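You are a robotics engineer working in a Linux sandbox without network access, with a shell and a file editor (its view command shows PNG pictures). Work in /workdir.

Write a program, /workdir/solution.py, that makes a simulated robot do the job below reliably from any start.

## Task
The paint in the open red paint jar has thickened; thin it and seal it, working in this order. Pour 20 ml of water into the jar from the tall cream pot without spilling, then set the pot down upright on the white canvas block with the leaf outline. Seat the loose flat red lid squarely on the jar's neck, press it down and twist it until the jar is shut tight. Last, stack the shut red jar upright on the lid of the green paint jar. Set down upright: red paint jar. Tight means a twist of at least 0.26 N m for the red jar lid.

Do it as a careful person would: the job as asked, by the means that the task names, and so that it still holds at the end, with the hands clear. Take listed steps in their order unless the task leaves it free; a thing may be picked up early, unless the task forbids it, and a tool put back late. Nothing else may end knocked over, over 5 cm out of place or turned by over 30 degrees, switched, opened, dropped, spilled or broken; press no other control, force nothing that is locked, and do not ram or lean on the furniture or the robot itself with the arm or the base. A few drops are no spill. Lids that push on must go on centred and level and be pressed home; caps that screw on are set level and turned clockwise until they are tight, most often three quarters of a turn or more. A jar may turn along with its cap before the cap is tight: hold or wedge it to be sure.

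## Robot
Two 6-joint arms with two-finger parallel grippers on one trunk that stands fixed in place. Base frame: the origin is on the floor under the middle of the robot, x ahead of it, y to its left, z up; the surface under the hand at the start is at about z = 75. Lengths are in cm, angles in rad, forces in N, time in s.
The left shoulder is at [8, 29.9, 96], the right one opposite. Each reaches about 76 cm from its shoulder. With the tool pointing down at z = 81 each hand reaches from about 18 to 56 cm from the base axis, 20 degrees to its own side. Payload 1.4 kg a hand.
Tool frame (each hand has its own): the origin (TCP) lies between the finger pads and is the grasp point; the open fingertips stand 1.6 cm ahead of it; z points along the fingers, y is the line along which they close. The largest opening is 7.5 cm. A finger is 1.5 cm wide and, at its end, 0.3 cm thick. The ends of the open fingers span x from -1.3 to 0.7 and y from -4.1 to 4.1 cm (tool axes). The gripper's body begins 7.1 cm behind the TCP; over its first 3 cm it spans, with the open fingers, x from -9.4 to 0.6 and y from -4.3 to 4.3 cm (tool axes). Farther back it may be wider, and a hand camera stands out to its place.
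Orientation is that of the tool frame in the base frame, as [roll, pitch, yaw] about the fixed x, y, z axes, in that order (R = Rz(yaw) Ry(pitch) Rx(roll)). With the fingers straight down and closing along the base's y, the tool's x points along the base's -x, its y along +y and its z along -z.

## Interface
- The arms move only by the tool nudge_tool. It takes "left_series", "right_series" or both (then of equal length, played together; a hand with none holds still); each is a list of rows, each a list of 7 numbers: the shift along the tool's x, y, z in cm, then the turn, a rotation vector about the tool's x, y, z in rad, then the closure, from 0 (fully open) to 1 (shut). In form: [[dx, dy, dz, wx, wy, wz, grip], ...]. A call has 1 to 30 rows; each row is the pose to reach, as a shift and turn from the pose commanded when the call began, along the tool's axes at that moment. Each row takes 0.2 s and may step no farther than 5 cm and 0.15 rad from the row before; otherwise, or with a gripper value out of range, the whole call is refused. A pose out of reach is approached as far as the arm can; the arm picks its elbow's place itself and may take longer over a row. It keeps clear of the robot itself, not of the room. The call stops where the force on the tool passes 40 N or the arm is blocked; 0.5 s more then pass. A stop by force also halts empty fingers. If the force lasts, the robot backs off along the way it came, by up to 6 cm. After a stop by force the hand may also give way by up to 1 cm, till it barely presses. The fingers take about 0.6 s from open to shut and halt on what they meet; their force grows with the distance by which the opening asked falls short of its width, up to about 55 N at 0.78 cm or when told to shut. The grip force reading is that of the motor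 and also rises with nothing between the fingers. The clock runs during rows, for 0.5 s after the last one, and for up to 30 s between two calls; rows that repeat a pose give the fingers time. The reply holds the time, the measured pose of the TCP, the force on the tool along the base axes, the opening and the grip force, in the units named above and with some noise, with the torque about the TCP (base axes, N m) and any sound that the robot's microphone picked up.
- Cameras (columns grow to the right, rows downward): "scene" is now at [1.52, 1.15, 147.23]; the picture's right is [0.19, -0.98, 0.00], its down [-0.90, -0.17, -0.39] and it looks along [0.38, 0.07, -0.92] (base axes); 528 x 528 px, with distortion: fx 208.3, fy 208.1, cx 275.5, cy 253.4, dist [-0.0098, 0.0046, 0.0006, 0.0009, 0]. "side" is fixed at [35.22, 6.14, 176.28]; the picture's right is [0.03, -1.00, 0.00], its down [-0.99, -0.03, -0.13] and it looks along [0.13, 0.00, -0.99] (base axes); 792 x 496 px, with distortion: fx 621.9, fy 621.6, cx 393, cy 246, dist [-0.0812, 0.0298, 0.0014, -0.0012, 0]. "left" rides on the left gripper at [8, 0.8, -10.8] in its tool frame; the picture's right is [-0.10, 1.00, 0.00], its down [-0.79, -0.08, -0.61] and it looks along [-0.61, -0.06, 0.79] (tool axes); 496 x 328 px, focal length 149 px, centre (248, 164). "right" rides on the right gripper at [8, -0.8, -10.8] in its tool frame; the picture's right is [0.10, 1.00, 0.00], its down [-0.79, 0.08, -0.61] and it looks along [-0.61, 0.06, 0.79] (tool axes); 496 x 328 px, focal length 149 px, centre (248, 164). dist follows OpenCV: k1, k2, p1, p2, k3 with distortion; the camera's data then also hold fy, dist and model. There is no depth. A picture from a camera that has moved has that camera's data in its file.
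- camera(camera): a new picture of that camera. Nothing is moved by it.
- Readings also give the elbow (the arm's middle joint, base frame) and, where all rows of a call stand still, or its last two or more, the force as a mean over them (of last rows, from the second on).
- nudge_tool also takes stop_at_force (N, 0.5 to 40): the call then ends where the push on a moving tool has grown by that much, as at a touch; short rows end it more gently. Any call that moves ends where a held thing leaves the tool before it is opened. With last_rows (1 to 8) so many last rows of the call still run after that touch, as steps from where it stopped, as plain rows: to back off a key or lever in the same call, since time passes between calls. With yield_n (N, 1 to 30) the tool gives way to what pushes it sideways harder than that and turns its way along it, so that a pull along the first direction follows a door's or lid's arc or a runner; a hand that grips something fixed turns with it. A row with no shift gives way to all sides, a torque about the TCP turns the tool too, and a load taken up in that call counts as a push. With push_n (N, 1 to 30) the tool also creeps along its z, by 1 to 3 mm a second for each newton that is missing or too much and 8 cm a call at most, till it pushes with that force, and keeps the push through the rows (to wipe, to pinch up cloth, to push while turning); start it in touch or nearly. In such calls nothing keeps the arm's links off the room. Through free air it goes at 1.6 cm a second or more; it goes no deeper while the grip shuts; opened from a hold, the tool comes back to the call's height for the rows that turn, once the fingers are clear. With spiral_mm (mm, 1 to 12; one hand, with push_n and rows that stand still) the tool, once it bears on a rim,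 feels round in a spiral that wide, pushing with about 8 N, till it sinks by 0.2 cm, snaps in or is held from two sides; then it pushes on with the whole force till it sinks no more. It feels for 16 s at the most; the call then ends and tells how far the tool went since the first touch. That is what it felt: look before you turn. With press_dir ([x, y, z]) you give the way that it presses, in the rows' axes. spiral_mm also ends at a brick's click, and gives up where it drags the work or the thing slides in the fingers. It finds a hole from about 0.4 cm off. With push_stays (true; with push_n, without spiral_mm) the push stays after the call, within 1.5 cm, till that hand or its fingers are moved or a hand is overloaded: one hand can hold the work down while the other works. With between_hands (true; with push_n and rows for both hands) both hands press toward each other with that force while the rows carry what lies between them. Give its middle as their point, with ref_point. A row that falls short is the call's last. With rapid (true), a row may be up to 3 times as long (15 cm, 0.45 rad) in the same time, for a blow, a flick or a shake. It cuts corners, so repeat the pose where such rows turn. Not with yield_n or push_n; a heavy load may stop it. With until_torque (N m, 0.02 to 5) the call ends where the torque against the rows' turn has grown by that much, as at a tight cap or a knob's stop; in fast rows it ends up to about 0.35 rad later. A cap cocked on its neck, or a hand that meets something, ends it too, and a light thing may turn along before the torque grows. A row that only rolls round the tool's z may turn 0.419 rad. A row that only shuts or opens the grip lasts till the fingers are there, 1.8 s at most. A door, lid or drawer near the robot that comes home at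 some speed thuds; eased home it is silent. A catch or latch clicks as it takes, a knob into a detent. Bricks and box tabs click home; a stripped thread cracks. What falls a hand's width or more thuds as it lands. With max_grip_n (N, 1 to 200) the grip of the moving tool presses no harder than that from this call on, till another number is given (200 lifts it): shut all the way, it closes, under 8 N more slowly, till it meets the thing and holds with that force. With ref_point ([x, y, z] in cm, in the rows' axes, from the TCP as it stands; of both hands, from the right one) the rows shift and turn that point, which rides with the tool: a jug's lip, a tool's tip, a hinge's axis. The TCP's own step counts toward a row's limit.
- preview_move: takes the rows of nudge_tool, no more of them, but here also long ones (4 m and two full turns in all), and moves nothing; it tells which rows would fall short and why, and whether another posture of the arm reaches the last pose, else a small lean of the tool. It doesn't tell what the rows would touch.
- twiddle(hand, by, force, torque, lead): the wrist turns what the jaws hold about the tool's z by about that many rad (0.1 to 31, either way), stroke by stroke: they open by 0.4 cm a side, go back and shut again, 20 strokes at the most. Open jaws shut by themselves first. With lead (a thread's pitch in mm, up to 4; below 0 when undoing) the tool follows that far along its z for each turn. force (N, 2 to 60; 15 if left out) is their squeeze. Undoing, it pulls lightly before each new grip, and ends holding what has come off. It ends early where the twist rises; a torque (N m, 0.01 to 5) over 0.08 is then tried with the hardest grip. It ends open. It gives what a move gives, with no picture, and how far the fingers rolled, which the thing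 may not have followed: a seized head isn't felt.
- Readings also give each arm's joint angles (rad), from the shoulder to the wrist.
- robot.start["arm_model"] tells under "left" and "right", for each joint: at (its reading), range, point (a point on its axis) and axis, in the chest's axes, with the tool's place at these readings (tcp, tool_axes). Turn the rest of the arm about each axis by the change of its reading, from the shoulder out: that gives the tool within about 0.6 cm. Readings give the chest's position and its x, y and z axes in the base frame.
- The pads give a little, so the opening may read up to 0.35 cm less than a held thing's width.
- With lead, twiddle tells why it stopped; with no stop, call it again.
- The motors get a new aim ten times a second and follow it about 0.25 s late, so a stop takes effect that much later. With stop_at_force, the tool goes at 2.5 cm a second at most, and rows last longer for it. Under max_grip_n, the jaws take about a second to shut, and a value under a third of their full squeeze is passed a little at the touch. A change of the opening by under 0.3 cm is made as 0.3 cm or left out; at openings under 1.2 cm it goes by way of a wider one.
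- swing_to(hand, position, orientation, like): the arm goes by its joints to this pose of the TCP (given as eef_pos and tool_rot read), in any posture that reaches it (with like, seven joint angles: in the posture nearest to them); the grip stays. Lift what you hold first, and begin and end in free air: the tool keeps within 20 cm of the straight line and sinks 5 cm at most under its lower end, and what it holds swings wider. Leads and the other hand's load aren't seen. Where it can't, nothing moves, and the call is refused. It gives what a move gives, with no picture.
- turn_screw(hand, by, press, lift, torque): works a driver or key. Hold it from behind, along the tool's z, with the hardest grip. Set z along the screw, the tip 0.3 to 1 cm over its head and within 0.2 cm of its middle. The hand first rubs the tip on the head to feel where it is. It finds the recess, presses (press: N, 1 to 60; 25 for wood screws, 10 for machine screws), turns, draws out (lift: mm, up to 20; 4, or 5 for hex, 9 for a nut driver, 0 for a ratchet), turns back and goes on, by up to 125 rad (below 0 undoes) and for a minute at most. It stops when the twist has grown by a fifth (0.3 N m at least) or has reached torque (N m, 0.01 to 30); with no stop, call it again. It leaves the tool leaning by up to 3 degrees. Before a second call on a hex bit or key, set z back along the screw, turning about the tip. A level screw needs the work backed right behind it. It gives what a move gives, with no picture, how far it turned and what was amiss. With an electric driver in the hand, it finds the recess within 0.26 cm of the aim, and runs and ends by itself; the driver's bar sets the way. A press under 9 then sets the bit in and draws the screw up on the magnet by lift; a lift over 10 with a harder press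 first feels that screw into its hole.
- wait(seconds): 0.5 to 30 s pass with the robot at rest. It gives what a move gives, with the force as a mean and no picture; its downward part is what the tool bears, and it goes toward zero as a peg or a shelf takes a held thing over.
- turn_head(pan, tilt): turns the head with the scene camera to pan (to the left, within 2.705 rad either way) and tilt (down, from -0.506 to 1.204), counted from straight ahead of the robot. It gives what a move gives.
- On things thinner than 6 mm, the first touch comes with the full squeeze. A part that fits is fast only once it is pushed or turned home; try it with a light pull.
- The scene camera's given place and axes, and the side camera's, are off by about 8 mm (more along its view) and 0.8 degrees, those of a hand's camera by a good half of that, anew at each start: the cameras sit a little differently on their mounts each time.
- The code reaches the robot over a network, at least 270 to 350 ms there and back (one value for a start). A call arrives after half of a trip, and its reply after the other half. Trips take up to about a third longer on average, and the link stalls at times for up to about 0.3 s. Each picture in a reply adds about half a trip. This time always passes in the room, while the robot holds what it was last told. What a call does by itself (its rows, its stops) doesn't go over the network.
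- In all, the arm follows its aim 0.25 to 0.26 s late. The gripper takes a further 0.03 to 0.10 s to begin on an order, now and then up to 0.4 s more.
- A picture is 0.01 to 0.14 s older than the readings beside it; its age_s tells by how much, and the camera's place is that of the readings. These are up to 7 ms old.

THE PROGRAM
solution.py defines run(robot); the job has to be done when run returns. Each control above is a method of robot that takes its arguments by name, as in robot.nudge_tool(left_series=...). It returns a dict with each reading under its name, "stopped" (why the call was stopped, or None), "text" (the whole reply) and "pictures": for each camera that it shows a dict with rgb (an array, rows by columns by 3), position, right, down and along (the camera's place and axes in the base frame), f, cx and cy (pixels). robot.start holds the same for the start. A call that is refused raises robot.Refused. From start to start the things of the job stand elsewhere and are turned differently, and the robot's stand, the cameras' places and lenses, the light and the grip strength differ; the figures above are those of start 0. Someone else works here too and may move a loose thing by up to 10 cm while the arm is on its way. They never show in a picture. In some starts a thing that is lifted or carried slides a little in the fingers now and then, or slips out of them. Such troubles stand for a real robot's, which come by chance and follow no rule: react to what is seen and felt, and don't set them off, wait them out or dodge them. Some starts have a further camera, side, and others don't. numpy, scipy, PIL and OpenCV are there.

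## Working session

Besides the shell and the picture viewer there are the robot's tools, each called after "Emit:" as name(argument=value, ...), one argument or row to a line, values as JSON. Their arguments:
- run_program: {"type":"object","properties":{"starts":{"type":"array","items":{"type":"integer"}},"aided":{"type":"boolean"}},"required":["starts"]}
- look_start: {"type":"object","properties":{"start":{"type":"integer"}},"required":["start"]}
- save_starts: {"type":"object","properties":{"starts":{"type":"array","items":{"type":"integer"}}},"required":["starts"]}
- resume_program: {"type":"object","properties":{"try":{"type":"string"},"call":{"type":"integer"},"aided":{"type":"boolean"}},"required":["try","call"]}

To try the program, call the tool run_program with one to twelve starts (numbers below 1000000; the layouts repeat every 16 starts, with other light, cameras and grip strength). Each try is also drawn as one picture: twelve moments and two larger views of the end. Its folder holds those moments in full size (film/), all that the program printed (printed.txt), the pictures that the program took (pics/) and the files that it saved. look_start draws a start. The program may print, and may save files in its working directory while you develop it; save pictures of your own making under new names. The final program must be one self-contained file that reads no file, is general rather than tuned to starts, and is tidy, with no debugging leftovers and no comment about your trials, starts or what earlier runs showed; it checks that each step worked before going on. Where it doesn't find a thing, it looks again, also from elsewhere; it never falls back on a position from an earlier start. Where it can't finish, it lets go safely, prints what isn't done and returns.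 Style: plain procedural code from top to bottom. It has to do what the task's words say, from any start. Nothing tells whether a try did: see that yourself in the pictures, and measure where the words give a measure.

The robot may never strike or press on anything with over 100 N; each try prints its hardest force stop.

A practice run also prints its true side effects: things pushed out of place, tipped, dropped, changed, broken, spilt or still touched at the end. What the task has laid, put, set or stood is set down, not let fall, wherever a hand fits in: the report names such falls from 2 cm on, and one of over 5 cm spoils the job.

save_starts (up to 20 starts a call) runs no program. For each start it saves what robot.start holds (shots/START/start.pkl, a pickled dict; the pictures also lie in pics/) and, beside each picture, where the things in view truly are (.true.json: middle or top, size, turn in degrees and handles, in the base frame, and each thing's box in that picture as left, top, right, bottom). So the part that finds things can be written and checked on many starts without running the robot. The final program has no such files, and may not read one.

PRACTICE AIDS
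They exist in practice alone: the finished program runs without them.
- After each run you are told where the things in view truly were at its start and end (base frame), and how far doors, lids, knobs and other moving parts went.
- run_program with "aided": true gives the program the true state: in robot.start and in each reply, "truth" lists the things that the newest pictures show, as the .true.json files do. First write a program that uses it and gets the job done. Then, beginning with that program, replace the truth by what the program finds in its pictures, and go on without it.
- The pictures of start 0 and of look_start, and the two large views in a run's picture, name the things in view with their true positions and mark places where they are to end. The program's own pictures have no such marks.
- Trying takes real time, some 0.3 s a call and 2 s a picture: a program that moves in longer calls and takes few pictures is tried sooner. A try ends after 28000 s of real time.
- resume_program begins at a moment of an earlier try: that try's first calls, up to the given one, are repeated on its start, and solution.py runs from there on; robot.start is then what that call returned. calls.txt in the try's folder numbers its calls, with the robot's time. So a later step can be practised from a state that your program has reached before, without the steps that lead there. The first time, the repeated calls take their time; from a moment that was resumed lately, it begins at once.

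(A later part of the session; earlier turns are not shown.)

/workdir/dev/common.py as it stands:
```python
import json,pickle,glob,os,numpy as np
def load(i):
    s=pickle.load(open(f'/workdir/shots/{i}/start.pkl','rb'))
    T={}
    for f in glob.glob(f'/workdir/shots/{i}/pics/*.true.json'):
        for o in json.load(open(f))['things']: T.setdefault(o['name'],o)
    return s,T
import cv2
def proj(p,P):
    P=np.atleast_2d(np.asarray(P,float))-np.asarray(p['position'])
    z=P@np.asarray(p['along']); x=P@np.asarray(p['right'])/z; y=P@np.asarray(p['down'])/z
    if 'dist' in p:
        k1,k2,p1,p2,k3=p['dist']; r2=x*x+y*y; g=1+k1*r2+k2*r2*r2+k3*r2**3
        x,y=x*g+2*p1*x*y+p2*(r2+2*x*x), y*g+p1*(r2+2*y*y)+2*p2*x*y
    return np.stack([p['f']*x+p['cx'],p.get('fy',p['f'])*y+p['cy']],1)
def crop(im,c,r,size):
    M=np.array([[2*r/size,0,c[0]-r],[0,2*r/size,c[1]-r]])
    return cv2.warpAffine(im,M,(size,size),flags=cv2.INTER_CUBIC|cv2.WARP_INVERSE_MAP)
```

```bash
cd /workdir/dev; cat p5_hand.py p6_survey.py
```

```text
# ---------------------------------------------------------------- taking things and setting them down

APPROACH, CARRYING_HEIGHT, CARRYING_SPEED = 7.5, 1.3, 7.0


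def lookout(arm, thing, near):
    """A pose close to `near` from which the hand's camera looks down on a thing with nothing in between."""
    top, load, spread = thing.foot + thing.height * UP, arm.load, np.hypot(*thing.half)
    heading, back, rise, pitch = choices(np.r_[HEADINGS, near[3]], (-6, -3, 0, 4, 8), (4, 6, 8) if load else (6, 8),
                                         [load.pitch] if load else (0.8, 1.0, 1.3, np.pi / 2))
    places = top + (rise[:, None] + spread) * UP - back[:, None] * level_way(heading)
    poses, axes = placing_pose(load, places, heading) if load else poses_at(places, heading, pitch), tool_axes(heading, pitch)
    eyes = poses[:, :3] + axes @ arm.mount[0]
    flatness = np.maximum(0.8 - np.arctan2(eyes[:, 2] - top[2], length(eyes[:, :2] - top[:2])), 0)
    costs = 2 * abs(wrapped(heading - near[3])) + abs(pitch - near[4]) + 0.2 * length(eyes - top) + (3 if load else 5) * flatness
    nearest = (thing.foot + UP if thing is JAR and not load else top) + (thing.radius + spread) * level_way(heading_of(eyes - top))
    middle, edge = [((point - eyes)[:, None] @ axes @ arm.mount[1])[:, 0] for point in (top, nearest)]
    usable = np.flatnonzero((middle[:, 1] < -(0.1 + 0.02 * spread) * middle[:, 2]) & (edge[:, 1] > -1.03 * edge[:, 2]))
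    for n in usable[np.argsort(costs[usable])]:
        lines = np.linspace(top + outline(thing.radius, thing.half, thing.yaw)[0][::4], eyes[n], 20)[1:]
        screens = solids(thing) + ([solid(places[n], load.thing.height, load.thing.radius)] if load else [])
        hidden = np.min([gap_to(body, lines) for body in screens], (0, 1)) < 0.2
        if (hidden.mean() < (0.4 if thing is CANVAS else 0.1)
                and merits(arm, poses[n, None, None], solids(), arm.opening, load, mate_balls(arm))[0] > 0.8):
            return poses[n]
    raise Trouble(f"the {arm.name} hand can't get a look at the {thing.name}")


def sight(arm, thing, near=None):
    """Look closely at a thing and correct its place.  Returns the view."""
    if not mate_of(arm).load:
        park(mate_of(arm))
    near = np.r_[thing.foot, heading_of(thing.foot - arm.base), 1.0] if near is None else near
    thing.doubts.append((thing.foot, 0.85))
    travel(arm, lookout(arm, thing, near), CARRYING_SPEED if arm.load else 14)
    pause()
    view = look(arm.name)
    yaws = thing.yaw + np.array((-0.1, -0.05, 0, 0.05, 0.1) if thing is CANVAS else (0,))
    foot, score, yaw = max([(*locate(view, thing, thing.foot, 3.2, yaw), yaw) for yaw in yaws], key=lambda fit: fit[1])
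    print(f"sight {thing.name} {foot} moved {foot - thing.foot} score {score:.2f}")  #DEV
    if score < (0.2 if thing.rims is RING else 0.33):
        raise Trouble(f"the {thing.name} isn't where it was")
    thing.doubts = [(place, trust) for place, trust in thing.doubts if not trust]
    thing.foot, thing.yaw = foot, bare_side(view, foot) if thing is JAR else yaw
    return view


def check_still_there(arm, thing):
    """Make sure at the last moment that the hand's camera sees no bare wood where a thing should be."""
    view = look(arm.name)
    rim, outward = outline(thing.radius, thing.half, thing.yaw)
    places = thing.foot + min(thing.height, 1.6) * UP + np.linspace(0, rim - 1.3 * outward, 5)[1:]
    share = sample(colours_of(view.rgb).plain.astype(np.float32), project(view, places)).mean()
    print(f"wood on {thing.name} {share:.2f}")  #DEV
    if share > 0.3:
        raise Trouble(f"the {thing.name} isn't where it was")


def nearest_arms(place):
    return sorted(world.arms, key=lambda arm: length(place - arm.base))


def drawn_back(poses, share=1.0, slant=np.pi / 2):
    """Poses on the way by which the fingers come to a thing or leave it, along them but no steeper than `slant`."""
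    way = tool_axes(poses[..., 3], np.minimum(poses[..., 4], slant))[..., 2]
    return poses_at(poses[..., :3] - share * APPROACH * way, poses[..., 3], poses[..., 4])


def placing_pose(load, foot, heading):
    """The pose in which a load stands upright at `foot`."""
    return poses_at(foot - tool_axes(heading, load.pitch) @ load.foot, heading, load.pitch)


def carried_foot(arm):
    position, axes = forward(arm, arm.joints)
    return position + axes @ arm.load.foot


def handholds(arm, load, feet, leaving=False):
    """Merits, by place and heading, of taking up a load that stands at one of `feet`, or of leaving it there."""
    thing, poses = load.thing, placing_pose(load, np.array(feet)[:, None], HEADINGS)
    way = [drawn_back(poses, share, np.pi / 2 if leaving else thing.slant) for share in (0, 0.5, 1)]
    free = merits(arm, np.stack(way, 2), solids(thing), thing.opening)
    laden = merits(arm, moved(poses, up=2)[:, :, None], solids(thing), load.width, load)
    awkward = 0.1 * abs(wrapped(HEADINGS - heading_of(poses[..., :3] - arm.base)))
    return np.minimum(free, laden) + 0.2 - awkward


def pot_drop(arm):
    """How much lower than reckoned the hand's camera sees the outline of the held pot."""
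    view, drops = look(arm.name), np.arange(-1.4, 3.5, 0.04)
    shape = SimpleNamespace(rims=[(POT.radius, POT.height, 0.0, 1)], half=POT.half)
    scores = rim_scores(view, slopes_of(view, POT.mix), shape, carried_foot(arm) - drops[:, None] * UP)
    print(f"pot drop {drops[scores.argmax()]:.2f} score {scores.max():.2f} other {scores[abs(drops - drops[scores.argmax()]) > 0.5].max():.2f}")  #DEV
    return drops[scores.argmax()]


def check_hold(arm):
    """Make sure that the pot sits between the fingers as it did when it was gripped."""
    slide = pot_drop(arm) - arm.load.drop
    if slide > 0.4:
        arm.load.foot = arm.load.foot - slide * UP @ forward(arm, arm.joints)[1]
        raise Trouble(f"the pot has slid by {slide:.1f} cm between the fingers")


def pick_up(arm, load, heading):
    """Take a thing in the planned way and lift it a little."""
    thing = load.thing
    set_jaws(arm, thing.opening)
    sight(arm, thing, placing_pose(load, thing.foot, heading))
    grasp = placing_pose(load, thing.foot, heading)
    travel(arm, drawn_back(grasp, 1, thing.slant))
    if thing is not JAR:
        check_still_there(arm, thing)
    glide(arm, drawn_back(grasp, 0.6, thing.slant), speed=6)
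    settle(arm, drawn_back(grasp, 0.6, thing.slant))
    glide(arm, grasp, speed=4)
    if settle(arm, grasp) > 0.8:
        raise Trouble(f"the {arm.name} hand didn't get to the {thing.name}")
    if not grip(arm, load.width):
        raise Trouble(f"the {arm.name} hand missed the {thing.name}")
    position, axes = forward(arm, arm.joints)
    load.foot, load.pitch = (thing.foot - position) @ axes * (1, 0, 1), pose_of(arm)[4]
    arm.load, arm.weight = load, thing.weight
    load.drop = pot_drop(arm) if thing is POT else 0.0
    glide(arm, moved(pose_of(arm), up=CARRYING_HEIGHT), speed=3)
    if thing is POT:
        check_hold(arm)


def set_down(arm, foot, heading):
    """Stand what the hand holds at `foot`, let go and draw back."""
    thing, pose = arm.load.thing, placing_pose(arm.load, foot, heading)
    raised = foot[2] > TABLE + 1
    over = moved(pose, up=CARRYING_HEIGHT + 1.3 * raised)
    travel(arm, over, CARRYING_SPEED)
    settle(arm, over)
    if thing is POT and raised:
        check_still_there(arm, CANVAS)
    glide(arm, moved(pose, up=0.2), speed=2)
    settle(arm, moved(pose, up=0.2), within=0.25, tries=2)
    bear(arm, -3)
    print(f"set down {thing.name}: {pose_of(arm) - pose}")  #DEV
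    if pose_of(arm)[2] < pose[2] - 0.7:
        bear(arm, thing.weight)
        glide(arm, over, speed=4)
        raise Trouble(f"nothing took the weight of the {thing.name}")
    bear(arm, 0)
    arm.load, thing.foot = None, foot
    set_jaws(arm, thing.opening)
    glide(arm, *[drawn_back(pose_of(arm), share) for share in (0.5, 1)], speed=5)


def bare_spots(thing, gap=3.0):
    """Places on the table within reach where a thing can stand with that gap all round."""
    spots = plane_grid((10, -60), (70, 60), 2, TABLE).reshape(-1, 3)
    gaps = np.min([map_value(world.bare, spots), *(gap_to(body, spots + 0.5 * UP) for body in solids(thing))], 0)
    return spots[gaps > thing.radius + gap]


def best_move(thing, start, feet, yaw=None):
    """The best way to carry a thing from `start`, or from the hand that has it, to one of `feet`, or None.

    The first of `feet` is preferred, and with `yaw` a way that leaves the thing turned so.
    """
    holder, best = held(thing) if start is None else None, None
    for arm in [holder] if holder else world.arms:
        for load in [arm.load] if holder else [make_load(thing, pitch, thing.grip) for pitch in thing.pitches]:
            taking = np.full(len(HEADINGS), 2.0) if holder else handholds(arm, load, [start])[0]
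            if taking.max() < 0:
                continue
            leaving = handholds(arm, load, feet, leaving=True) - 0.12 * length(feet - feet[0])[:, None]
            scores = taking[:, None, None] + leaving + 2
            if yaw is not None:
                scores = scores - np.maximum(abs(wrapped(thing.yaw + HEADINGS - HEADINGS[:, None] - yaw)) - 0.2, 0)[:, None]
            scores[(taking < 0)[:, None, None] | (leaving < -5)] = -9
            i, n, j = np.unravel_index(scores.argmax(), scores.shape)
            if scores.max() > (best.score if best else -9):
                best = SimpleNamespace(score=scores.max(), arm=arm, load=load, taking=HEADINGS[i], foot=feet[n], leaving=HEADINGS[j])
    return best


def take_for(thing, feet, yaw=None):
    """Get a thing into a hand that can stand it at one of `feet`, by way of a bare spot if need be.  Returns the move."""
    start = None if held(thing) else thing.foot
    move = best_move(thing, start, np.array(feet), yaw)
    if not move:
        here, spots = pose_of(held(thing))[:3] if held(thing) else thing.foot, bare_spots(thing)
        for spot in spots[np.argsort(length(spots - at_height(here, TABLE)) + 0.5 * length(spots - feet[0]))[:120:2]]:
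            if best_move(thing, start, spot[None]) and best_move(thing, spot, np.array(feet)):
                bring(thing, [spot])
                move = best_move(thing, thing.foot, np.array(feet), yaw)
                break
    if not move:
        raise Trouble(f"no hand can bring the {thing.name} to {np.round(feet[0], 1)}")
    if not held(thing):
        pick_up(move.arm, move.load, move.taking)
    return move


def bring(thing, feet, yaw=None):
    """Stand a thing at one of `feet`.  Returns the arm that did it."""
    move = take_for(thing, feet, yaw)
    set_down(move.arm, move.foot, move.leaving)
    return move.arm


# ---------------------------------------------------------------- surveying the table

def colours_of(rgb):
    """Where a picture is red, green, pale, white, wooden and plainly wooden, and how reddish and how light it is."""
    red, blue = tints(cv2.GaussianBlur(rgb, (0, 0), 0.7))
    wood = wood_mask(rgb)
    light = np.log(rgb[..., 1] + 8.0)
    redder, bluer, lighter = [image - (np.median(image[wood]) if wood.any() else 0) for image in (red, blue, light)]
    pale = (abs(red) < 0.22) & (blue > -0.33)
    return SimpleNamespace(
        red=(red > 0.4) & (red + blue > 0.25), green=red < -0.2, pale=pale, white=pale & (lighter > 0.21),
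        wood=wood, plain=wood & (abs(bluer) < 0.22) & (lighter < 0.3), light=light,
        reddish=np.clip((redder + bluer - 0.1) / 0.3, 0, 1) * np.clip((red - 0.2) / 0.2, 0, 1))


def chart_points(z=TABLE):
    return plane_grid(CHART_CORNER, CHART_END, CELL, z)


def charted(view, image, height=0.0):
    """A picture drawn onto the level plane at that height over the table."""
    return sample(image.astype(np.float32), project(view, chart_points(TABLE + height)))


def mean_between(chart, inner, outer, half=(0.0, 0.0), yaw=0.0):
    """A chart's mean at these distances round each cell, or round a rectangle centred there."""
    size = CELL * np.ceil((outer + np.hypot(*half)) / CELL)
    local = plane_grid((-size, -size), (size + CELL / 2, size + CELL / 2), CELL, 0) @ about(2, yaw)
    distance = length(np.maximum(abs(local[..., :2]) - half, 0))
    kernel = (distance >= inner) & (distance <= outer)
    return cv2.filter2D(chart, -1, kernel / kernel.sum())


def hull_of(pixels, shape):
    hull = cv2.convexHull(np.round(pixels).astype(np.int32))
    return cv2.fillConvexPoly(np.zeros(shape[:2], np.uint8), hull, 1) > 0


def covered_by(view, bodies, margin):
    """The pixels that solids cover in a picture."""
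    mask = np.zeros(view.rgb.shape[:2], bool)
    for body in bodies:
        rim = outline(0 if any(body.half) else 1, np.add(body.half, body.radius), body.yaw)
        rim = body.foot + rim[0] * (1 if any(body.half) else body.radius) + margin * rim[1]
        pixels = project(view, np.r_[rim, rim + body.height * UP])
        if pixels.min() > -1e4:
            mask |= hull_of(pixels, mask.shape)
    return mask


def robot_solids():
    """The trunk and the arms."""
    bodies = trunk()
    for arm in world.arms:
        upper = np.c_[np.linspace(arm.base, skeleton(arm, arm.joints)[0], 6), np.full(6, 6.0)]
        bodies += [solid(ball[:3] - ball[3] * UP, 2 * ball[3], ball[3])
                   for ball in np.r_[upper, arm_balls(arm, arm.joints, arm.opening, arm.load)]]
    return bodies


def place_scores(view, seen, thing):
    """How much (up to about 1) the colours round each cell fit a thing standing there, and the turn that fits best."""
    if thing is CANVAS:
        known = charted(view, ~covered_by(view, robot_solids(), 0.0), thing.height)
        white = known * charted(view, seen.white * 1.0 - seen.wood, thing.height)
        scores = np.array([sum(sign * mean_between(white, *band, thing.half, yaw) / (mean_between(known, *band, thing.half, yaw) + 0.15)
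                               for sign, band in ((0.7, (0, 0)), (-0.5, (0.5, 2)))) for yaw in HEADINGS[:18]])
        return scores.max(0), HEADINGS[scores.argmax(0)]
    if thing is POT:
        scores = mean_between(charted(view, seen.pale, thing.height), 0, 3.4) - mean_between(charted(view, seen.white, thing.height), 0, 2.7)
    elif thing is JAR and not world.capped:
        red = charted(view, seen.reddish * ~covered_by(view, [body for body in solids() if body is LID], 1.0), 3.9)
        scores = 1.3 * mean_between(red, 0, 2.7) - 4 * mean_between(red, 4.8, 6)
    else:
        colour = charted(view, seen.green if thing is GREEN else seen.red, thing.height)
        light = charted(view, seen.light, thing.height)
        uneven = np.sqrt(abs(mean_between(light ** 2, 0, 1.6) - mean_between(light, 0, 1.6) ** 2))
        scores = mean_between(colour, 0, 2.1) - mean_between(colour, 3.3, 4.3) - 2 * uneven
    return scores, np.full(scores.shape, thing.yaw)


def search(view, thing):
    """Look for a thing all over the table within the hands' reach.  Returns whether it was found."""
    points, found = chart_points(), []
    reach = np.min([length(points[..., :2] - arm.base[:2]) for arm in world.arms], 0)
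    scores, yaws = place_scores(view, colours_of(view.rgb), thing)
    scores = scores * (world.table > 0) * (reach < 72)
    for place, trust in thing.doubts:
        scores[length(points - place) < (8 if thing is CANVAS else 3)] *= trust
    while scores.max() > 0.52 and len(found) < 12:
        n = np.unravel_index(scores.argmax(), scores.shape)
        foot, rim = locate(view, thing, points[n], 1.5, yaws[n])
        if thing is CANVAS:
            found.append((scores[n] - reach[n] / 100, points[n], yaws[n]))
        elif thing is JAR and not world.capped:
            found.append((scores[n], points[n], yaws[n]))
        elif rim > 0.3:
            found.append((scores[n] + rim, foot, yaws[n]))
        scores[length(points - points[n]) < (12 if thing is CANVAS else 2)] = 0
    if found:
        _, thing.foot, thing.yaw = max(found, key=lambda entry: entry[0])
    return bool(found)


def chart_table(view):
    """Chart how far each cell lies within the table's top, which is the hull of the wood in a picture."""
    wood = ndimage.binary_opening(charted(view, wood_mask(view.rgb)) > 0.5, iterations=3)
    world.table = CELL * ndimage.distance_transform_edt(hull_of(np.argwhere(wood)[:, ::-1], wood.shape))


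def chart_clutter(view):
    """Chart how far each cell is from other things on the table, and from anything but bare table in plain view."""
    robot, things = covered_by(view, robot_solids(), 2.0), covered_by(view, solids()[len(trunk()):], 2.0)
    table = hull_of(project(view, chart_points()[world.table > 0]), robot.shape)
    strange = table & ~colours_of(view.rgb).plain & ~robot & ~things
    clutter = np.any([ndimage.binary_opening(charted(view, strange, z) > 0.5, iterations=4) for z in (0, 3, 6)], 0)
    world.clutter = CELL * ndimage.distance_transform_edt(~clutter) if clutter.any() else np.full(clutter.shape, 99.0)
    world.bare = CELL * ndimage.distance_transform_edt((world.table > 0) & ~clutter & (charted(view, ~robot) > 0.99))


def align_head(view, close_views):
    """Correct the head camera's pose so that it shows the round things where the hands' cameras saw them."""
    tops, pixels = [], []
    chart_table(view)
    for thing in (LID, POT, GREEN):
        if search(view, thing):
            nearest = sorted(close_views, key=lambda close: length(project(close, thing.foot) - close.middle * (1, 0.6)))[:5]
            foot, score = max([locate(close, thing, thing.foot, reach=4.0) for close in nearest], key=lambda fit: fit[1])
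            if score > 0.5:
                tops.append(foot + thing.height * UP)
                pixels.append(project(view, thing.foot + thing.height * UP))
    world.head_error = least_squares(head_misses, np.zeros(6), loss="soft_l1", args=(view, tops, pixels)).x


def head_misses(error, view, points, pixels):
    """How far, each against its usual size, the points miss their pixels and the head camera is off its given pose."""
    world.head_error = error
    place_view(view)
    misses = [project(view, point) - pixel for point, pixel in zip(points, pixels)]
    return np.r_[np.ravel(misses) / 0.7, error / (0.6, 0.6, 1.0, 0.012, 0.012, 0.012)]


def viewpoints(arm):
    """Poses from which a hand's camera sees the table from many sides."""
    reach, bearing, heading, pitch, z = np.array([
        (34, 0.35, 0.0, 1.45, 93), (40, 0.6, 0.95, 1.3, 91), (38, 0.75, -0.95, 1.4, 92), (53, 0.7, 0.0, 0.95, 91),
        (41, 0.6, -0.8, 0.9, 91), (42, 0.5, 0.7, 0.9, 91), (42, 0.85, 0.0, 1.5, 90)]).T
    places = at_height(arm.base, 0) + reach[:, None] * level_way(arm.sign * bearing) + z[:, None] * UP
    return poses_at(places, arm.sign * (bearing + heading), pitch)


def sweep_to(arm, pose):
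    """Go to a pose by the joints' shortest way, high over the table."""
    follow(arm, timed(arm, np.linspace(arm.joints, joints_for(arm, pose)[0], 12), 16))


def overview(pan=0.0):
    note(world.robot.turn_head(pan=pan, tilt=1.0))
    return look("scene")


def hand_views():
    """Pictures of the table from each hand's viewpoints in turn."""
    for arm in world.arms:
        for pose in viewpoints(arm):
            sweep_to(arm, pose)
            pause()
            yield look(arm.name)
        sweep_to(arm, parking_pose(arm))


def survey(things):
    """Find things on the table, from elsewhere if need be, and chart the rest."""
    for arm in world.arms:
        park(arm)
    first = overview()
    chart_table(first)
    for thing in things:
        thing.foot = None
    for view in chain([first], map(overview, (-0.5, 0.5)), hand_views()):
        missing = [thing.name for thing in things if thing.foot is None and not search(view, thing)]
        if not missing:
            break
    for arm in world.arms:
        park(arm)
    chart_clutter(first)
    if missing:
        raise Trouble("not found: " + ", ".join(missing))
```

```bash
cd /workdir/dev; cat p7_pour.py p8_gauge.py p9_run.py
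```

```text
# ---------------------------------------------------------------- pouring

TILTS = np.array([0.0, 0.3, 0.6, 0.9, 1.15, 1.3, 1.47])


def pouring_poses(load, foot, heading, swing, tilt, gap=0.0):
    """Poses that roll the held pot over the near rim of the jar at `foot`, till its lip is low over the mouth."""
    tilt = np.asarray(tilt, float)
    heading = heading - swing * np.interp(tilt, (0, 0.9), (1, 0))
    gap, overhang = gap + np.interp(tilt, (0, 1.15), (1.5, 0.55)), np.interp(tilt, (0, 1.15, 1.5), (5.7, 3.7, 3.2))
    ahead = overhang * np.sin(tilt) - gap * np.cos(tilt) - 2.6
    up = overhang * np.cos(tilt) + gap * np.sin(tilt) + JAR.height
    lip = foot + ahead[..., None] * level_way(heading) + up[..., None] * UP
    in_hand = load.foot + np.array([POT.radius, 0, POT.height]) @ tool_axes(0, load.pitch)
    return poses_at(lip - tool_axes(heading, load.pitch + tilt) @ in_hand, heading, load.pitch + tilt)


def watching_pose(arm, foot, side, others):
    """A pose from which the camera looks level at the jar from that side, clear of the other arm's balls, or None."""
    distance, height, askew, pitch = choices((15, 18, 21, 24), (4.0, 5.5), (-0.75, -0.55, 0.55, 0.75), (0.5, 0.65, 0.8))
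    eyes = foot + distance[:, None] * level_way(side) + height[:, None] * UP
    poses = poses_at(eyes - tool_axes(side + np.pi + askew, pitch) @ arm.mount[0], side + np.pi + askew, pitch)
    bodies = solids(JAR, POT)
    scores = merits(arm, poses[:, None], solids(JAR) + [solid(foot, JAR.height, JAR.radius + 1)], 0.0, others=others)
    lines = np.linspace(foot + 2 * UP + 2.5 * AROUND[::12, None], eyes, 12).transpose(2, 0, 1, 3).reshape(len(eyes), -1, 3)
    clear = np.min([gap_to(body, lines).min(1) for body in bodies], 0) > 0.3
    scores = np.where(clear & (scores > 1.2) & (poses[:, 2] > TABLE + 3.3), scores + 4 - distance * np.cos(askew) / 6 - height / 10, 0)
    return poses[scores.argmax()] if scores.max() > 0 else None


def pouring_plan(pourer, load, foot, bare):
    """How to pour into the jar at `foot` while the other hand watches it, from near the heading `bare` if given; or None."""
    headings, swings = choices(HEADINGS, (-0.8, -0.4, 0.0, 0.4, 0.8))
    poses = pouring_poses(load, foot, headings[:, None], swings[:, None], TILTS)
    scores = merits(pourer, poses, solids(JAR, POT), load.width, load) - 0.1 * abs(swings)
    for n in np.argsort(-scores)[:min(4, (scores > 1.0).sum())]:
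        others = arm_balls(pourer, joints_for(pourer, poses[n])[0], load.width, load) + (0, 0, 0, ARM_MARGIN)
        sides = headings[n] + np.array([0.7, -0.7, 0.95, -0.95, 0.5, -0.5])
        if bare is not None:
            sides = [side for side in sorted(sides, key=lambda side: abs(wrapped(side - bare))) if abs(wrapped(side - bare)) < 0.6]
        for side in sides:
            watching = watching_pose(mate_of(pourer), foot, side, others)
            if watching is not None:
                return SimpleNamespace(pourer=pourer, load=load, foot=foot, heading=headings[n], swing=swings[n], side=side, watching=watching)
    return None


def work_spots(capper):
    """Bare spots for the jar, those first that suit both the hand that will cap it and the other one."""
    spots = bare_spots(JAR)
    misfit = abs(length(spots[:, :2] - capper.base[:2]) - 41) + abs(length(spots[:, :2] - mate_of(capper).base[:2]) - 47)
    return spots[np.argsort(misfit)[:80]]


def canvas_places():
    """Places on the canvas for the pot, the middle first."""
    along, across = choices((0, -1.5, 1.5, -3, 3), (0, -1.3, 1.3))
    return CANVAS.foot + np.c_[along, across, np.full(len(along), CANVAS.height)] @ about(2, CANVAS.yaw).T


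def plan_pouring():
    """Choose the hand and grip for the pot and the place and turn for the jar, as it stands if that will do."""
    grips = []
    for arm in world.arms:
        for pitch in POT.pitches[:3]:
            load = make_load(POT, pitch, POT.grip)
            taking, leaving = handholds(arm, load, [POT.foot])[0], handholds(arm, load, canvas_places(), leaving=True)
            if taking.max() > 0.8:
                grips.append((taking.max() + max(leaving.max(), 0) - pitch - length(CANVAS.foot - arm.base) / 100, arm, load, HEADINGS[taking.argmax()]))
    places = [(JAR.foot, JAR.yaw)] + [(spot, None) for spot in work_spots(nearest_arms(LID.foot)[0])]
    for _, arm, load, taking in sorted(grips, key=lambda grip: -grip[0]):
        for foot, bare in places:
            plan = pouring_plan(arm, load, foot, bare)
            if plan:
                plan.taking, plan.ready = taking, bare is not None
                return plan
    raise Trouble("no way to pour from the pot into the jar")


# ---------------------------------------------------------------- watching the jar fill

HEIGHTS = np.arange(0.8, 3.4, 0.02)
WANTED = 20.0
FLOW = 300.0                                # the most that leaves the pot for each rad of further tilt
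BORE = 24.0                                 # the jar's inner cross-section, in square cm


def jar_shift(view):
    """How far, across the view and up, a level picture shows the jar's red ring and paint from where they should be."""
    across = level_way(heading_of(view.position - JAR.foot) + np.pi / 2)
    aside, up = choices(np.arange(-4, 4, 0.06), np.arange(-0.7, 0.7, 0.02))
    feet = JAR.foot + aside[:, None] * across + up[:, None] * UP
    ends = np.array([-2.85, 2.85, -2.25, 2.25])[:, None] * across
    points = np.r_[ends * 1.08 + 1.2 * UP, np.r_[ends, 2.45 * AROUND[::2]] + 4.7 * UP]
    over, red, under = [sample(tints(view.rgb)[0], project(view, feet[:, None] + points + rise * UP)) for rise in (0.45, 0, -0.45)]
    ridges = red - np.maximum(over, under)
    scores = ridges[:, 8:].mean(1) + np.c_[red[:, :4], np.maximum(ridges[:, 4:8], 0)] @ np.tile((-0.2, -0.2, 0.2, 0.2), 2)
    n = scores.argmax()
    print(f"ring {aside[n]:.2f} {up[n]:.2f} {ridges[n, 8:].mean():.2f} {scores[n]:.2f}")  #DEV
    if abs(aside[n]) > 1.1 or ridges[n, 8:].mean() < 0.08:
        raise Trouble("the red jar isn't where it was")
    return feet[n] - JAR.foot


def watch(arm, shift):
    """A picture by the watching hand, placed so that it shows the jar where the pouring hand found it."""
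    view = look(arm.name)
    view.position = view.position - shift
    return view


def liquid_level(view):
    """The height at which the liquid meets the dark back of the label, seen through the jar's bare side."""
    ways = level_way(heading_of(JAR.foot - view.position) + np.linspace(-0.75, 0.75, 25))
    wall = JAR.foot + 2.7 * ways + HEIGHTS[:, None, None] * UP
    glow = sample_finely(view.rgb.astype(np.float32), project(view, wall)) @ (2, -1, 0)
    steps = -ndimage.gaussian_filter1d(np.median(glow, 1), 3, axis=0, order=1)
    near = steps * (abs(HEIGHTS - HEIGHTS[steps.argmax()]) < 0.2)
    print(f"({steps.max():.1f}/{(steps - near).max():.1f})", end=" ")  #DEV
    return np.average(HEIGHTS, weights=np.maximum(near - 0.4 * near.max(), 0))


def gauge(view):
    """Reckon what has been poured from how far the level has risen."""
    level = liquid_level(view)
    if not world.levels or level < np.mean(world.levels) + 0.05:
        world.levels.append(level)
    world.poured = BORE * (level - np.mean(world.levels))
    print(f"level {level:.2f} poured {world.poured:.1f}")  #DEV


def pour(plan):
    """Tip the held pot step by step till the level in the jar has risen by 20 ml."""
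    arm, watcher = plan.pourer, mate_of(plan.pourer)
    path = (JAR.foot, plan.heading, plan.swing)
    travel(arm, pouring_poses(arm.load, *path, 0, gap=0.6), CARRYING_SPEED)
    set_jaws(watcher, 0)
    travel(watcher, plan.watching)
    pause(1.0)
    shift = jar_shift(look(watcher.name))
    check_hold(arm)
    try:
        glide(arm, *pouring_poses(arm.load, *path, TILTS[1:5], gap=0.8), speed=10)
        pause()
        gauge(watch(watcher, shift))
        tilt = 1.19
        glide(arm, pouring_poses(arm.load, *path, tilt), speed=4)
        settle(arm, pouring_poses(arm.load, *path, tilt))
        while world.poured < WANTED - 1.5:
            tilt += np.clip((WANTED - 0.5 - world.poured) / FLOW, 0.006, 0.04)
            if tilt > 1.65:
                raise Trouble("no more water comes from the pot")
            glide(arm, pouring_poses(arm.load, *path, tilt), speed=6)
            pause(2.5)
            print(f"tilt {tilt:.3f} is {pose_of(arm)[4] - arm.load.pitch:.3f}", end=" ")  #DEV
            gauge(watch(watcher, shift))
    finally:
        if arm.load:
            tilts = TILTS[TILTS < pose_of(arm)[4] - arm.load.pitch - 0.05][::-1]
            glide(arm, *pouring_poses(arm.load, *path, np.r_[tilts, 0], gap=0.6), speed=12)
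    gauge(watch(watcher, shift))
    print(f"poured {world.poured:.0f} ml")
    park(watcher)


# ---------------------------------------------------------------- the job

def wake_up():
    """Clear the view, then find out from pictures of the table where the hands and cameras truly are."""
    for arm in world.arms:
        if pose_of(arm)[2] < 95:
            sweep_to(arm, pose_of(arm) + (-3, 0, 7, 0, 0))
        sweep_to(arm, parking_pose(arm))
    views = []
    for _ in range(2):
        views += hand_views()
        if calibrate(views):
            return align_head(overview(), views)
    raise Trouble("the pictures of the table don't agree")


def check_canvas():
    """Make sure from close by that the canvas found is the one with the leaf."""
    if not may_show_leaf(sight(nearest_arms(CANVAS.foot)[0], CANVAS), CANVAS):
        CANVAS.doubts.append((CANVAS.foot, 0.0))
        raise Trouble("that canvas shows no leaf")


def ready_jar():
    """Stand the jar where it can be filled, its bare side towards the watching hand.  Returns the plan for pouring."""
    arm = nearest_arms(JAR.foot)[0]
    for _ in range(4):
        sight(arm, JAR)
        plan = plan_pouring()
        print(f"plan {plan.pourer.name} p{plan.load.pitch} {plan.foot} {plan.ready} h {plan.heading:.2f} sw {plan.swing} side {plan.side:.2f} bare {JAR.yaw:.2f}")  #DEV
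        if plan.ready:
            return plan
        arm = bring(JAR, [plan.foot], plan.side)
    raise Trouble("the jar can't be stood ready for pouring")


def thin_paint():
    if world.poured < WANTED - 2.5:
        check_canvas()
        plan = ready_jar()
        sight(plan.pourer, JAR)
        pick_up(plan.pourer, plan.load, plan.taking)
        pour(plan)
    if abs(world.poured - WANTED) > 2.5:
        print(f"the level shows {world.poured:.0f} ml instead of {WANTED:.0f} ml")


def put_pot_away():
    arm = bring(POT, canvas_places())
    sight(arm, POT)
    print(f"pot on canvas at {(POT.foot - CANVAS.foot) @ about(2, CANVAS.yaw)}")  #DEV
    if (abs((POT.foot - CANVAS.foot) @ about(2, CANVAS.yaw))[:2] > np.subtract(CANVAS.half, POT.radius - 0.5)).any():
        raise Trouble("the pot doesn't stand wholly on the canvas")


def shut_jar():
    arm = take_lid()
    if not world.capped:
        seat_lid(arm)
        screw_on(arm)
    tighten(arm)


def stack_jar():
    move = take_for(JAR, [GREEN.foot + GREEN.height * UP])
    sight(move.arm, GREEN, placing_pose(move.arm.load, move.foot, move.leaving))
    set_down(move.arm, GREEN.foot + GREEN.height * UP, move.leaving)
    sight(move.arm, JAR)
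    print(f"stacked off by {JAR.foot - GREEN.foot}")  #DEV
    if length(JAR.foot[:2] - GREEN.foot[:2]) > 1.5:
        raise Trouble("the red jar doesn't stand in the middle of the green lid")


def back_off(arm):
    """Take an empty hand away from whatever it is at."""
    arm.weight = 0.0
    if arm.closure > 0 and arm.opening > 1:
        bear(arm, 0)
        set_jaws(arm, FULL_OPENING)
    if pose_of(arm)[2] < 92:
        for back, up in ((8, 0), (5, 0), (2, 4), (0, 6)):
            if joints_for(arm, moved(pose_of(arm), up, back))[1] > 0:
                return glide(arm, moved(pose_of(arm), up, back), speed=5, slack=True)


def put_back(arm):
    """Stand what a hand holds where it came from, or else on the nearest bare spot."""
    thing = arm.load.thing
    spots = bare_spots(thing, gap=2.0)
    bring(thing, [thing.foot, *spots[np.argsort(length(spots - thing.foot))[:15]]])


def make_safe():
    """Put down what is held and clear both hands, the empty ones first."""
    for arm in sorted(world.arms, key=lambda arm: arm.load is not None):
        for action in (put_back, put_back) * bool(arm.load) + (back_off, park):
            try:
                if bool(arm.load) == (action is put_back):
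                    action(arm)
            except (Trouble, world.robot.Refused) as trouble:
                print(trouble)


def run(robot):
    steps = [(thin_paint, "pouring 20 ml of water into the red jar", THINGS),
             (put_pot_away, "standing the pot on the leaf canvas", THINGS),
             (shut_jar, "shutting the red jar tight", [LID, JAR, GREEN]),
             (stack_jar, "stacking the red jar on the green jar", [JAR, GREEN])]
    troubles, calibrated, surveyed = 0, False, False
    world.robot = robot
    world.left, world.right = world.arms = [make_arm(name, robot.start) for name in ("left", "right")]
    while steps and troubles < 8:
        step, _, things = steps[0]
        try:
            if not calibrated:
                wake_up()
                calibrated = True
            if not surveyed:
                survey([thing for thing in things if not (thing is LID and world.capped) and not held(thing)])
                surveyed = True
            step()
            steps.pop(0)
        except (Trouble, robot.Refused) as trouble:
            print(trouble)
            troubles, surveyed = troubles + 1, False
            make_safe()
    make_safe()
    print("not done: " + "; ".join(text for _, text, _ in steps) if steps else "done")
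```

```bash
cd /workdir/dev; cat p8_seal.py; cat t43.py t44.py t45.py tail.sh; cat x0.py
```

```text
# ---------------------------------------------------------------- shutting the jar

SEAT = 4.9                                  # the height of the shut lid's lower edge over the jar's foot
STROKE = np.linspace(1.7, -1.7, 7)          # the hand's headings in a clockwise stroke, from the arm's bearing
TIGHT = 0.6                                 # the twist to be read, in N m: what is asked for, the wrists' friction and a reserve


def twist_merits(arm, feet):
    """Merits of making a whole stroke on the lid of the jar at each of `feet`."""
    headings = heading_of(feet - arm.base)[:, None] + STROKE
    return merits(arm, poses_at(feet[:, None] + 8 * UP, headings, np.pi / 2), solids(JAR, LID), LID.opening)


def take_lid():
    """Take the lid from above, with a hand that can twist it on.  Lid and jar are moved first where that needs it."""
    load = lid_hold() if world.capped else make_load(LID, np.pi / 2, LID.grip)
    for _ in range(3):
        holds = {arm.name: handholds(arm, load, [load.thing.foot])[0] for arm in world.arms}
        arms = [arm for arm in nearest_arms(JAR.foot) if holds[arm.name].max() > 0]
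        for arm in arms:
            if twist_merits(arm, JAR.foot[None])[0] > 1.1 and meeting(arm):
                pick_up(arm, load, HEADINGS[holds[arm.name].argmax()])
                return arm
        spots = [spot for arm in arms or nearest_arms(JAR.foot) for spot in work_spots(arm) if twist_merits(arm, spot[None])[0] > 1.5]
        if spots:
            bring(JAR if arms else load.thing, spots[:20])
    raise Trouble("no hand reaches both the lid and the jar from above")


def touch_down(arm, pose):
    """Lower the held lid from just over a pose till it bears lightly.  Returns where its foot then is."""
    bear(arm, LID.weight)
    glide(arm, np.r_[pose_of(arm)[:2], pose[2] + 0.5, pose[3:]], moved(pose, up=0.5), speed=3)
    settle(arm, moved(pose, up=0.5), within=0.1, tries=2)
    glide(arm, moved(pose, up=-0.1), speed=1.5)
    bear(arm, -4)
    print(f"touch {pose_of(arm)[:3] - pose[:3]}")  #DEV
    return carried_foot(arm)


def find_mouth(arm):
    """Where the jar's mouth is, from the red ring that shows beside the lid while that rests on the rim."""
    lid = solid(carried_foot(arm), LID.height, LID.radius)
    guess = at_height(JAR.foot, lid.foot[2] - JAR.height)
    foot, score = locate(look(arm.name), JAR, guess, reach=0.4, screens=[lid])
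    print(f"mouth {foot - guess} off {lid.foot - foot} {score:.2f}")  #DEV
    return (foot if score > 0.1 else guess) + JAR.height * UP


def seat_lid(arm):
    """Rest the held lid beside the middle of the jar's rim, then set it down round the middle till it sinks over the neck."""
    heading = heading_of(JAR.foot - arm.base) + STROKE[0]
    for _ in range(5):
        view = sight(arm, JAR, poses_at(JAR.foot, heading, np.pi / 2))
        position, axes = forward(arm, view.joints)
        foot, score = locate(view, LID, position + axes @ arm.load.foot, reach=1.0)
        print(f"lid in hand {arm.load.foot} {(foot - position) @ axes} {score:.2f}")  #DEV
        if score > 0.2:
            arm.load.foot = (foot - position) @ axes
        beside = placing_pose(arm.load, JAR.foot + JAR.height * UP + 1.1 * level_way(heading), heading)
        travel(arm, moved(beside, up=2), CARRYING_SPEED)
        if abs(touch_down(arm, beside)[2] - JAR.foot[2] - JAR.height) < 0.9:
            mouth, drift = find_mouth(arm), np.zeros(3)
            for n in range(8):
                wanted = mouth + 0.07 * np.sqrt(n) * level_way(2.4 * n)
                miss = touch_down(arm, placing_pose(arm.load, wanted - drift, heading)) - wanted
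                if miss[2] < -0.4:
                    return
                drift += 0.4 * at_height(miss, 0)
        bear(arm, LID.weight)
        glide(arm, moved(pose_of(arm), up=2), speed=3)
    raise Trouble("the lid doesn't go down over the neck")


def screw_on(arm):
    """Press the seated lid and turn it most of the way down its thread; the hand then has the jar by its lid."""
    bear(arm, -8)
    JAR.foot = at_height(carried_foot(arm), TABLE)
    poses = placing_pose(arm.load, carried_foot(arm), heading_of(JAR.foot - arm.base) + STROKE)
    arm.load.foot = arm.load.foot + (0, 0, carried_foot(arm)[2] - TABLE - 0.3)
    arm.load.thing = JAR
    set_capped(True)
    glide(arm, *poses[1:], speed=15, slack=True)
    print(f"twisted: {pose_of(arm) - poses[-1]} T {arm.torque} F {arm.force}")  #DEV
    bear(arm, 0)


def lid_hold():
    """The jar, held from above by its lid."""
    load = make_load(JAR, np.pi / 2, SEAT + LID.grip)
    load.width = 2 * LID.radius
    return load


def set_capped(capped):
    """With its lid on, the jar is one thing with it."""
    world.capped, LID.foot = capped, None
    JAR.height, JAR.rims = (SEAT + LID.height, [(LID.radius, SEAT + LID.height, SEAT, 1)]) if capped else (6.0, RING)


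def meeting(capper):
    """Where to lift the jar by its lid, and the pose in which the other hand, level, can then take its body; or None."""
    holder, bodies = mate_of(capper), solids(JAR)
    shifts = np.stack(choices(np.arange(-18, 19, 3), np.arange(-18, 19, 3), (9.0, 10.5, 12.0)), 1)
    for foot in JAR.foot + shifts[np.argsort(length(shifts[:, :2]) + 4 * shifts[:, 2])]:
        holds = poses_at(foot + 1.7 * UP, HEADINGS, 0.1)
        twists = placing_pose(lid_hold(), foot, HEADINGS[:, None] + (0.8, 0.35, -0.1, -0.6))
        coming = np.stack([moved(holds, back=share * APPROACH) for share in (0, 0.5, 1)], 1)
        scores = np.minimum(merits(holder, coming, bodies, FULL_OPENING) + 0.3, merits(capper, twists, bodies, LID.opening))
        for n in np.argsort(-scores)[:(scores > 1.3).sum() * (map_value(world.table, foot[None])[0] > 6)]:
            others = arm_balls(capper, joints_for(capper, twists[n])[0], LID.opening).reshape(-1, 4)
            balls = arm_balls(holder, joints_for(holder, holds[n])[0], FULL_OPENING)
            gaps = cdist(balls[:, :3], others[:, :3]) - balls[:, 3:] - others[:, 3]
            if gaps[(balls[:, 3:] > 1.5) | (others[:, 3] > 1.5)].min() > 2:
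                waiting = arm_balls(capper, joints_for(capper, twists[n, 0])[0], LID.opening, lid_hold())
                if find_way(holder, coming[n, -1], waiting + (0, 0, 0, ARM_MARGIN + 0.5)):
                    return foot, holds[n]
    return None


def twist(capper, foot, heading):
    """Turn the lid by one stroke while the other hand holds the jar.  Returns the twist that is read at its end."""
    holder, turned, torque = mate_of(capper), 0.0, 0.0
    while turned < 1.4 and torque < TIGHT:
        turned += 0.06 if torque > 0.25 else 0.14
        glide(capper, placing_pose(capper.load, foot, heading - turned), speed=4, slack=True)
        pause()
        torque = (capper.torque[2] - holder.torque[2]) / 2
        print(f"turned {turned:.2f} twist {torque:.2f}") if torque > 0.2 or turned > 1.39 else 0  #DEV
    bear(capper, JAR.weight)
    return torque


def tighten(capper):
    """Lift the jar by its lid, hold its body with the other hand and twist till the lid is tight."""
    holder, place = mate_of(capper), meeting(capper)
    if not place:
        raise Trouble("the hands can't meet at the jar")
    foot, hold = place
    print(f"meeting {foot} {hold}")  #DEV
    first = placing_pose(capper.load, foot, hold[3] + 0.8)
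    set_jaws(holder, FULL_OPENING)
    capper.weight = JAR.weight
    glide(capper, moved(pose_of(capper), up=CARRYING_HEIGHT), speed=3)
    travel(capper, first, CARRYING_SPEED)
    settle(capper, first)
    travel(holder, moved(hold, back=APPROACH))
    glide(holder, moved(hold, back=4.5), speed=5)
    settle(holder, moved(hold, back=4.5))
    glide(holder, hold, speed=4)
    for _ in range(6):
        settle(holder, hold, within=0.25)
        if not grip(holder, 2 * JAR.radius):
            if holder.opening < 2 * JAR.radius:
                set_capped(False)
                capper.load, capper.weight = make_load(LID, np.pi / 2, LID.grip), LID.weight
            raise Trouble(f"the {holder.name} hand missed the jar")
        torque = twist(capper, foot, first[3])
        set_jaws(holder, FULL_OPENING)
        if torque >= TIGHT:
            print(f"the lid is tight: {torque:.2f} N m read")
            glide(holder, moved(pose_of(holder), back=APPROACH), speed=5)
            return park(holder)
        glide(capper, first, speed=12, slack=True)
        settle(capper, first)
    raise Trouble("the lid doesn't get tight")
# true lip place against the jar during the pour
from off import *
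import sys,re
for run in sys.argv[1:]:
    D,V,T=setup(run)
    txt=open(f'/workdir/runs/{run}/printed.txt').read()
    print(run, re.findall(r'ring .*',txt), re.findall(r'pot shift .*',txt))
    T={o['name']:o for o in D['start'].get('truth',[])}; Ts=[]
    for e in D['log']:
        if not isinstance(e['reply'],tuple): T=dict(T); T.update({o['name']:o for o in e['reply'].get('truth',[])})
        Ts.append(T)
    for m in re.finditer(r'#(\d+) tilt (\S+) is (\S+).*poured (\S+)',txt):
            k=int(m[1]); T=Ts[k]; r=D['log'][k-1]['reply']
            for a in world.arms: read_arm(a,r)
            a=max(world.arms,key=lambda a:a.opening); h=pose_of(a)[3]
            P=T['brush pot']; t=np.radians(P['tilt']); w=level_way(h); n=level_way(h+np.pi/2)
            ax=np.cos(t)*UP+np.sin(t)*w; dn=np.cos(t)*w-np.sin(t)*UP
            lip=np.array(P['centre'])+5*ax+3.55*dn-at_height(T['red paint jar']['centre'],81)
            print(k,m[3],'true tilt %.3f'%t,'lip ahead %.2f aside %.2f up %.2f'%(lip@w,lip@n,lip[2]),'poured',m[4],'roll %.3f'%forward(a,a.joints)[1][2,1])
from off import *
import sys,re
run=sys.argv[1]; D,V,T=setup(run)
txt=open(f'/workdir/runs/{run}/printed.txt').read()
ks=[int(k) for k in re.findall(r'#(\d+) level',txt)]
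vs=[v for v in V if v.call in ks][-8:]
ims=[zoom(v,at_height(v.truth['red paint jar']['centre'],79.5),55,400) for v in vs]
while len(ims)%4: ims.append(ims[0]*0)
save([ims[i:i+4] for i in range(0,len(ims),4)])
from off import *
import sys,re
run=sys.argv[1]; D,V,T=setup(run)
vs=[v for v in V if int(sys.argv[2])<=v.call<=int(sys.argv[3]) and v.arm]
ims=[]
for v in vs:
    im=zoom(v,at_height(v.truth['red paint jar']['centre'],81),42,300)[::-1,::-1].copy(); cv2.putText(im,str(v.call),(2,295),0,.5,(0,0,255),1); ims.append(im)
while len(ims)%6: ims.append(ims[0]*0)
save([ims[i:i+6] for i in range(0,len(ims),6)])
#!/bin/bash
# tail.sh run [pattern to drop]
grep -v -E "^#[0-9]+ (ring|step|wood on|${2:-zzz})" /workdir/runs/$1*/debug.txt | cut -c1-150

for _t,_n in zip(THINGS,('red jar lid','red paint jar','brush pot','green paint jar','leaf canvas block')): _t.tname=_n
def foot(n):
    o=world.robot.truth[n]; return at_height(o['centre'],o['foot_top_z'][0])
def tr(*things):
    T=world.robot.truth
    if T: print('   ',*[f"{t.name} {T[t.tname]['centre']} y{T[t.tname]['yaw']:.0f} t{T[t.tname]['tilt']} "+str({k:v for k,v in T[t.tname].items() if k not in('size','box','name','centre','yaw','tilt','foot_top_z')} or '') for t in things if t.tname in T])
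def st(a,tag=''):
    p,R=forward(a,a.joints); print(tag,a.name[0],pose_of(a),'roll %.3f'%R[2,1],'F',a.force,'T',a.torque,'w',a.opening)
def dump(plan):
    """practice only: empty the pot onto the table, so that the spill report tells what was left"""
    R=plan.pourer; park(mate_of(R))
    for f in sorted(bare_spots(JAR,2),key=lambda f:length(f-at_height(pose_of(R),75))):
        if length(f-JAR.foot)<9: continue
        H,S=choices(HEADINGS,(-.8,0,.8)); T=np.r_[TILTS,1.7]
        m=merits(R,pouring_poses(R.load,f,H[:,None],S[:,None],T),solids(POT),7,R.load)
        if m.max()>0:
            P=pouring_poses(R.load,f,H[m.argmax()],S[m.argmax()],T); travel(R,P[0]); glide(R,*P[1:],speed=14); pause(4); return
```

```bash
cd /workdir/dev; sed -i 's/printed.txt/debug.txt/' t4[2-9].py t5*.py t60.py; python3 t43.py 047_start203 047_start211 047_start214; cat off.py; cat devwrap.py
```

```text
calibration: 89 pairs of pictures agree within 0.51 px
047_start203 ['ring -0.04 -0.30 0.34 0.60'] []
114 1.225 true tilt 1.222 lip ahead 0.62 aside -0.61 up 1.57 poured 0.2 roll -0.018
117 1.268 true tilt 1.274 lip ahead 0.52 aside 0.15 up 0.97 poured 0.7 roll 0.012
120 1.306 true tilt 1.309 lip ahead 0.54 aside -0.57 up 1.27 poured 5.0 roll -0.014
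123 1.355 true tilt 1.361 lip ahead 0.48 aside -0.08 up 0.77 poured 17.4 roll 0.007
126 1.360 true tilt 1.361 lip ahead 0.48 aside -0.08 up 0.87 poured 20.3 roll 0.004
calibration: 91 pairs of pictures agree within 0.49 px
047_start211 ['ring 0.08 -0.24 0.21 0.43'] []
120 1.224 true tilt 1.222 lip ahead 0.84 aside -0.36 up 2.17 poured 0.1 roll 0.000
123 1.275 true tilt 1.257 lip ahead 0.95 aside -0.07 up 1.67 poured 6.3 roll 0.003
126 1.307 true tilt 1.292 lip ahead 0.95 aside -0.15 up 1.77 poured 6.6 roll 0.004
129 1.353 true tilt 1.344 lip ahead 0.88 aside -0.38 up 1.57 poured 19.5 roll -0.000
calibration: 87 pairs of pictures agree within 0.51 px
047_start214 ['ring -0.16 -0.24 0.52 0.87'] []
219 1.225 true tilt 1.222 lip ahead 0.78 aside 0.26 up 1.47 poured 0.2 roll 0.012
222 1.270 true tilt 1.257 lip ahead 0.73 aside 0.13 up 1.57 poured -0.0 roll -0.000
225 1.311 true tilt 1.309 lip ahead 0.70 aside 0.04 up 1.17 poured 4.5 roll 0.005
228 1.351 true tilt 1.344 lip ahead 0.70 aside -0.01 up 1.27 poured 12.1 roll 0.001
231 1.375 true tilt 1.361 lip ahead 0.74 aside -0.05 up 1.17 poured 22.0 roll 0.001
# offline helpers
import core,pickle,os,numpy as np,cv2
from core import *
from common import crop
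np.set_printoptions(precision=2,suppress=True,linewidth=200)
def setup(run,ncal=15,cache=True):
    D=pickle.load(open(f'/workdir/runs/{run}/log.pkl','rb'))
    world.head_error=np.zeros(6); world.left,world.right=world.arms=[make_arm(n,D['start']) for n in('left','right')]
    V=[]; T={o['name']:o for o in D['start'].get('truth',[])}
    for k,e in enumerate(D['log']):
        if e['name']=='camera':
            v=make_view(e['kw']['camera'],e['reply']['pictures'][e['kw']['camera']]); v.call=k+1
            T=dict(T); T.update({o['name']:o for o in e['reply'].get('truth',[])}); v.truth=T; V.append(v)
    f=f'/workdir/dev/cache/{run}.pkl'; os.makedirs('/workdir/dev/cache',exist_ok=True)
    if cache and os.path.exists(f): e=pickle.load(open(f,'rb')); apply_errors(e[:26],[]); world.head_error=e[26:32]
    else:
        H=[v for v in V if v.arm][:14]; calibrate(H); align_head([v for v in V if not v.arm and v.call>H[-1].call][0],H)
        pickle.dump(np.r_[np.concatenate([np.r_[a.offsets,a.sag,a.mount[0]-a.read_mount[0],turn_vector(a.mount[1]@a.read_mount[1].T)] for a in world.arms]),world.head_error],open(f,'wb'))
    for v in V: place_view(v)
    return D,V,T
def save(rows,name='m.png'):
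    rows=[np.hstack(r) for r in rows]; w=max(r.shape[1] for r in rows)
    cv2.imwrite('/workdir/dev/'+name,np.vstack([cv2.copyMakeBorder(r,0,0,0,w-r.shape[1],0) for r in rows])[:,:,::-1])
def zoom(v,P,r,size,pts=(),im=None):
    c=project(v,np.asarray(P,float)) if len(P)==3 else np.array(P); out=crop(v.rgb if im is None else im,c,r,size)
    for Q,col in pts:
        for u in project(v,np.asarray(Q,float)).reshape(-1,2): cv2.circle(out,tuple(np.round((u-c+r)*size/(2*r)).astype(int).tolist()),1,col,-1)
    return out
def circ(c,r,z,n=40): return at_height(c,z)+r*level_way(np.arange(n)*2*np.pi/n)


# ================= dev wrapper: record / replay =================
import pickle as _pk, traceback as _tb, os as _os, time as _tm
class _Rec:
    def __init__(s, robot, replay=None):
        s.r=robot; s.log=[]; s.Refused=robot.Refused; s.start=robot.start; s.old=[]
        if replay:
            D=_pk.load(open(f'/workdir/runs/{replay[0]}/log.pkl','rb')); s.start=D['start']; s.old=D['log'][:replay[1]]
        s.truth={o['name']:o for o in s.start.get('truth',[])}
    def __getattr__(s,name):
        def call(**kw):
            k=len(s.log)
            if k<len(s.old):
                e=s.old[k]
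                if e['name']!=name: raise SystemExit(f'replay mismatch at {k+1}: {name} vs {e["name"]}')
                r=e['reply']
            else:
                try: r=getattr(s.r,name)(**kw)
                except s.Refused as x: r=x.args; print('  REFUSED',name,x)
            s.log.append(dict(name=name,kw=kw,reply=r))
            if isinstance(r,tuple): raise s.Refused(*r)
            for o in r.get('truth',[]): s.truth[o['name']]=o
            if k>=len(s.old):
                if r.get('stopped'): print(f'  [{k+1}] STOPPED',r['stopped'])
                for key in r:
                    if key not in _KNOWN and not any(key.endswith(e) for e in _ENDS): print(f'  [{k+1}]',key,':',r[key])
            return r
        return call
_KNOWN={'stopped','stops so far','text','time_s','chest position','chest axes','head pan, tilt','truth','pictures','taken'}
_ENDS=('_eef_pos','_tool_rot','_ft_force','_ft_torque','_gripper_width','_gripper_force','joint angles','_elbow','mean force',"z of")
_main=globals().get('experiment') or run
def run(robot):
    import builtins
    np.set_printoptions(precision=2,suppress=True,linewidth=200)
    rec=_Rec(robot,globals().get('REPLAY')); t=_tm.process_time()
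    _f=open('debug.txt','w')
    def _p(*a,**k):
        if len(rec.log)<len(rec.old): return
        builtins.print(f'#{len(rec.log)}',*a,**k,file=_f,flush=True)
        if globals().get('REPLAY') or not str(a[0]).startswith(('sight','set down','level','pot drop','tilt','touch','lid in','twisted','meeting','turned','stacked','pot on','wood','plan ','ring','(','canvas w','mouth','calib','cpu')): builtins.print(f'#{len(rec.log)}',*a,**k)
    globals()['print']=_p
    try: _main(rec)
    finally:
        _pk.dump(dict(start=rec.start,log=rec.log),open('log.pkl','wb')); print('cpu',round(_tm.process_time()-t))
```

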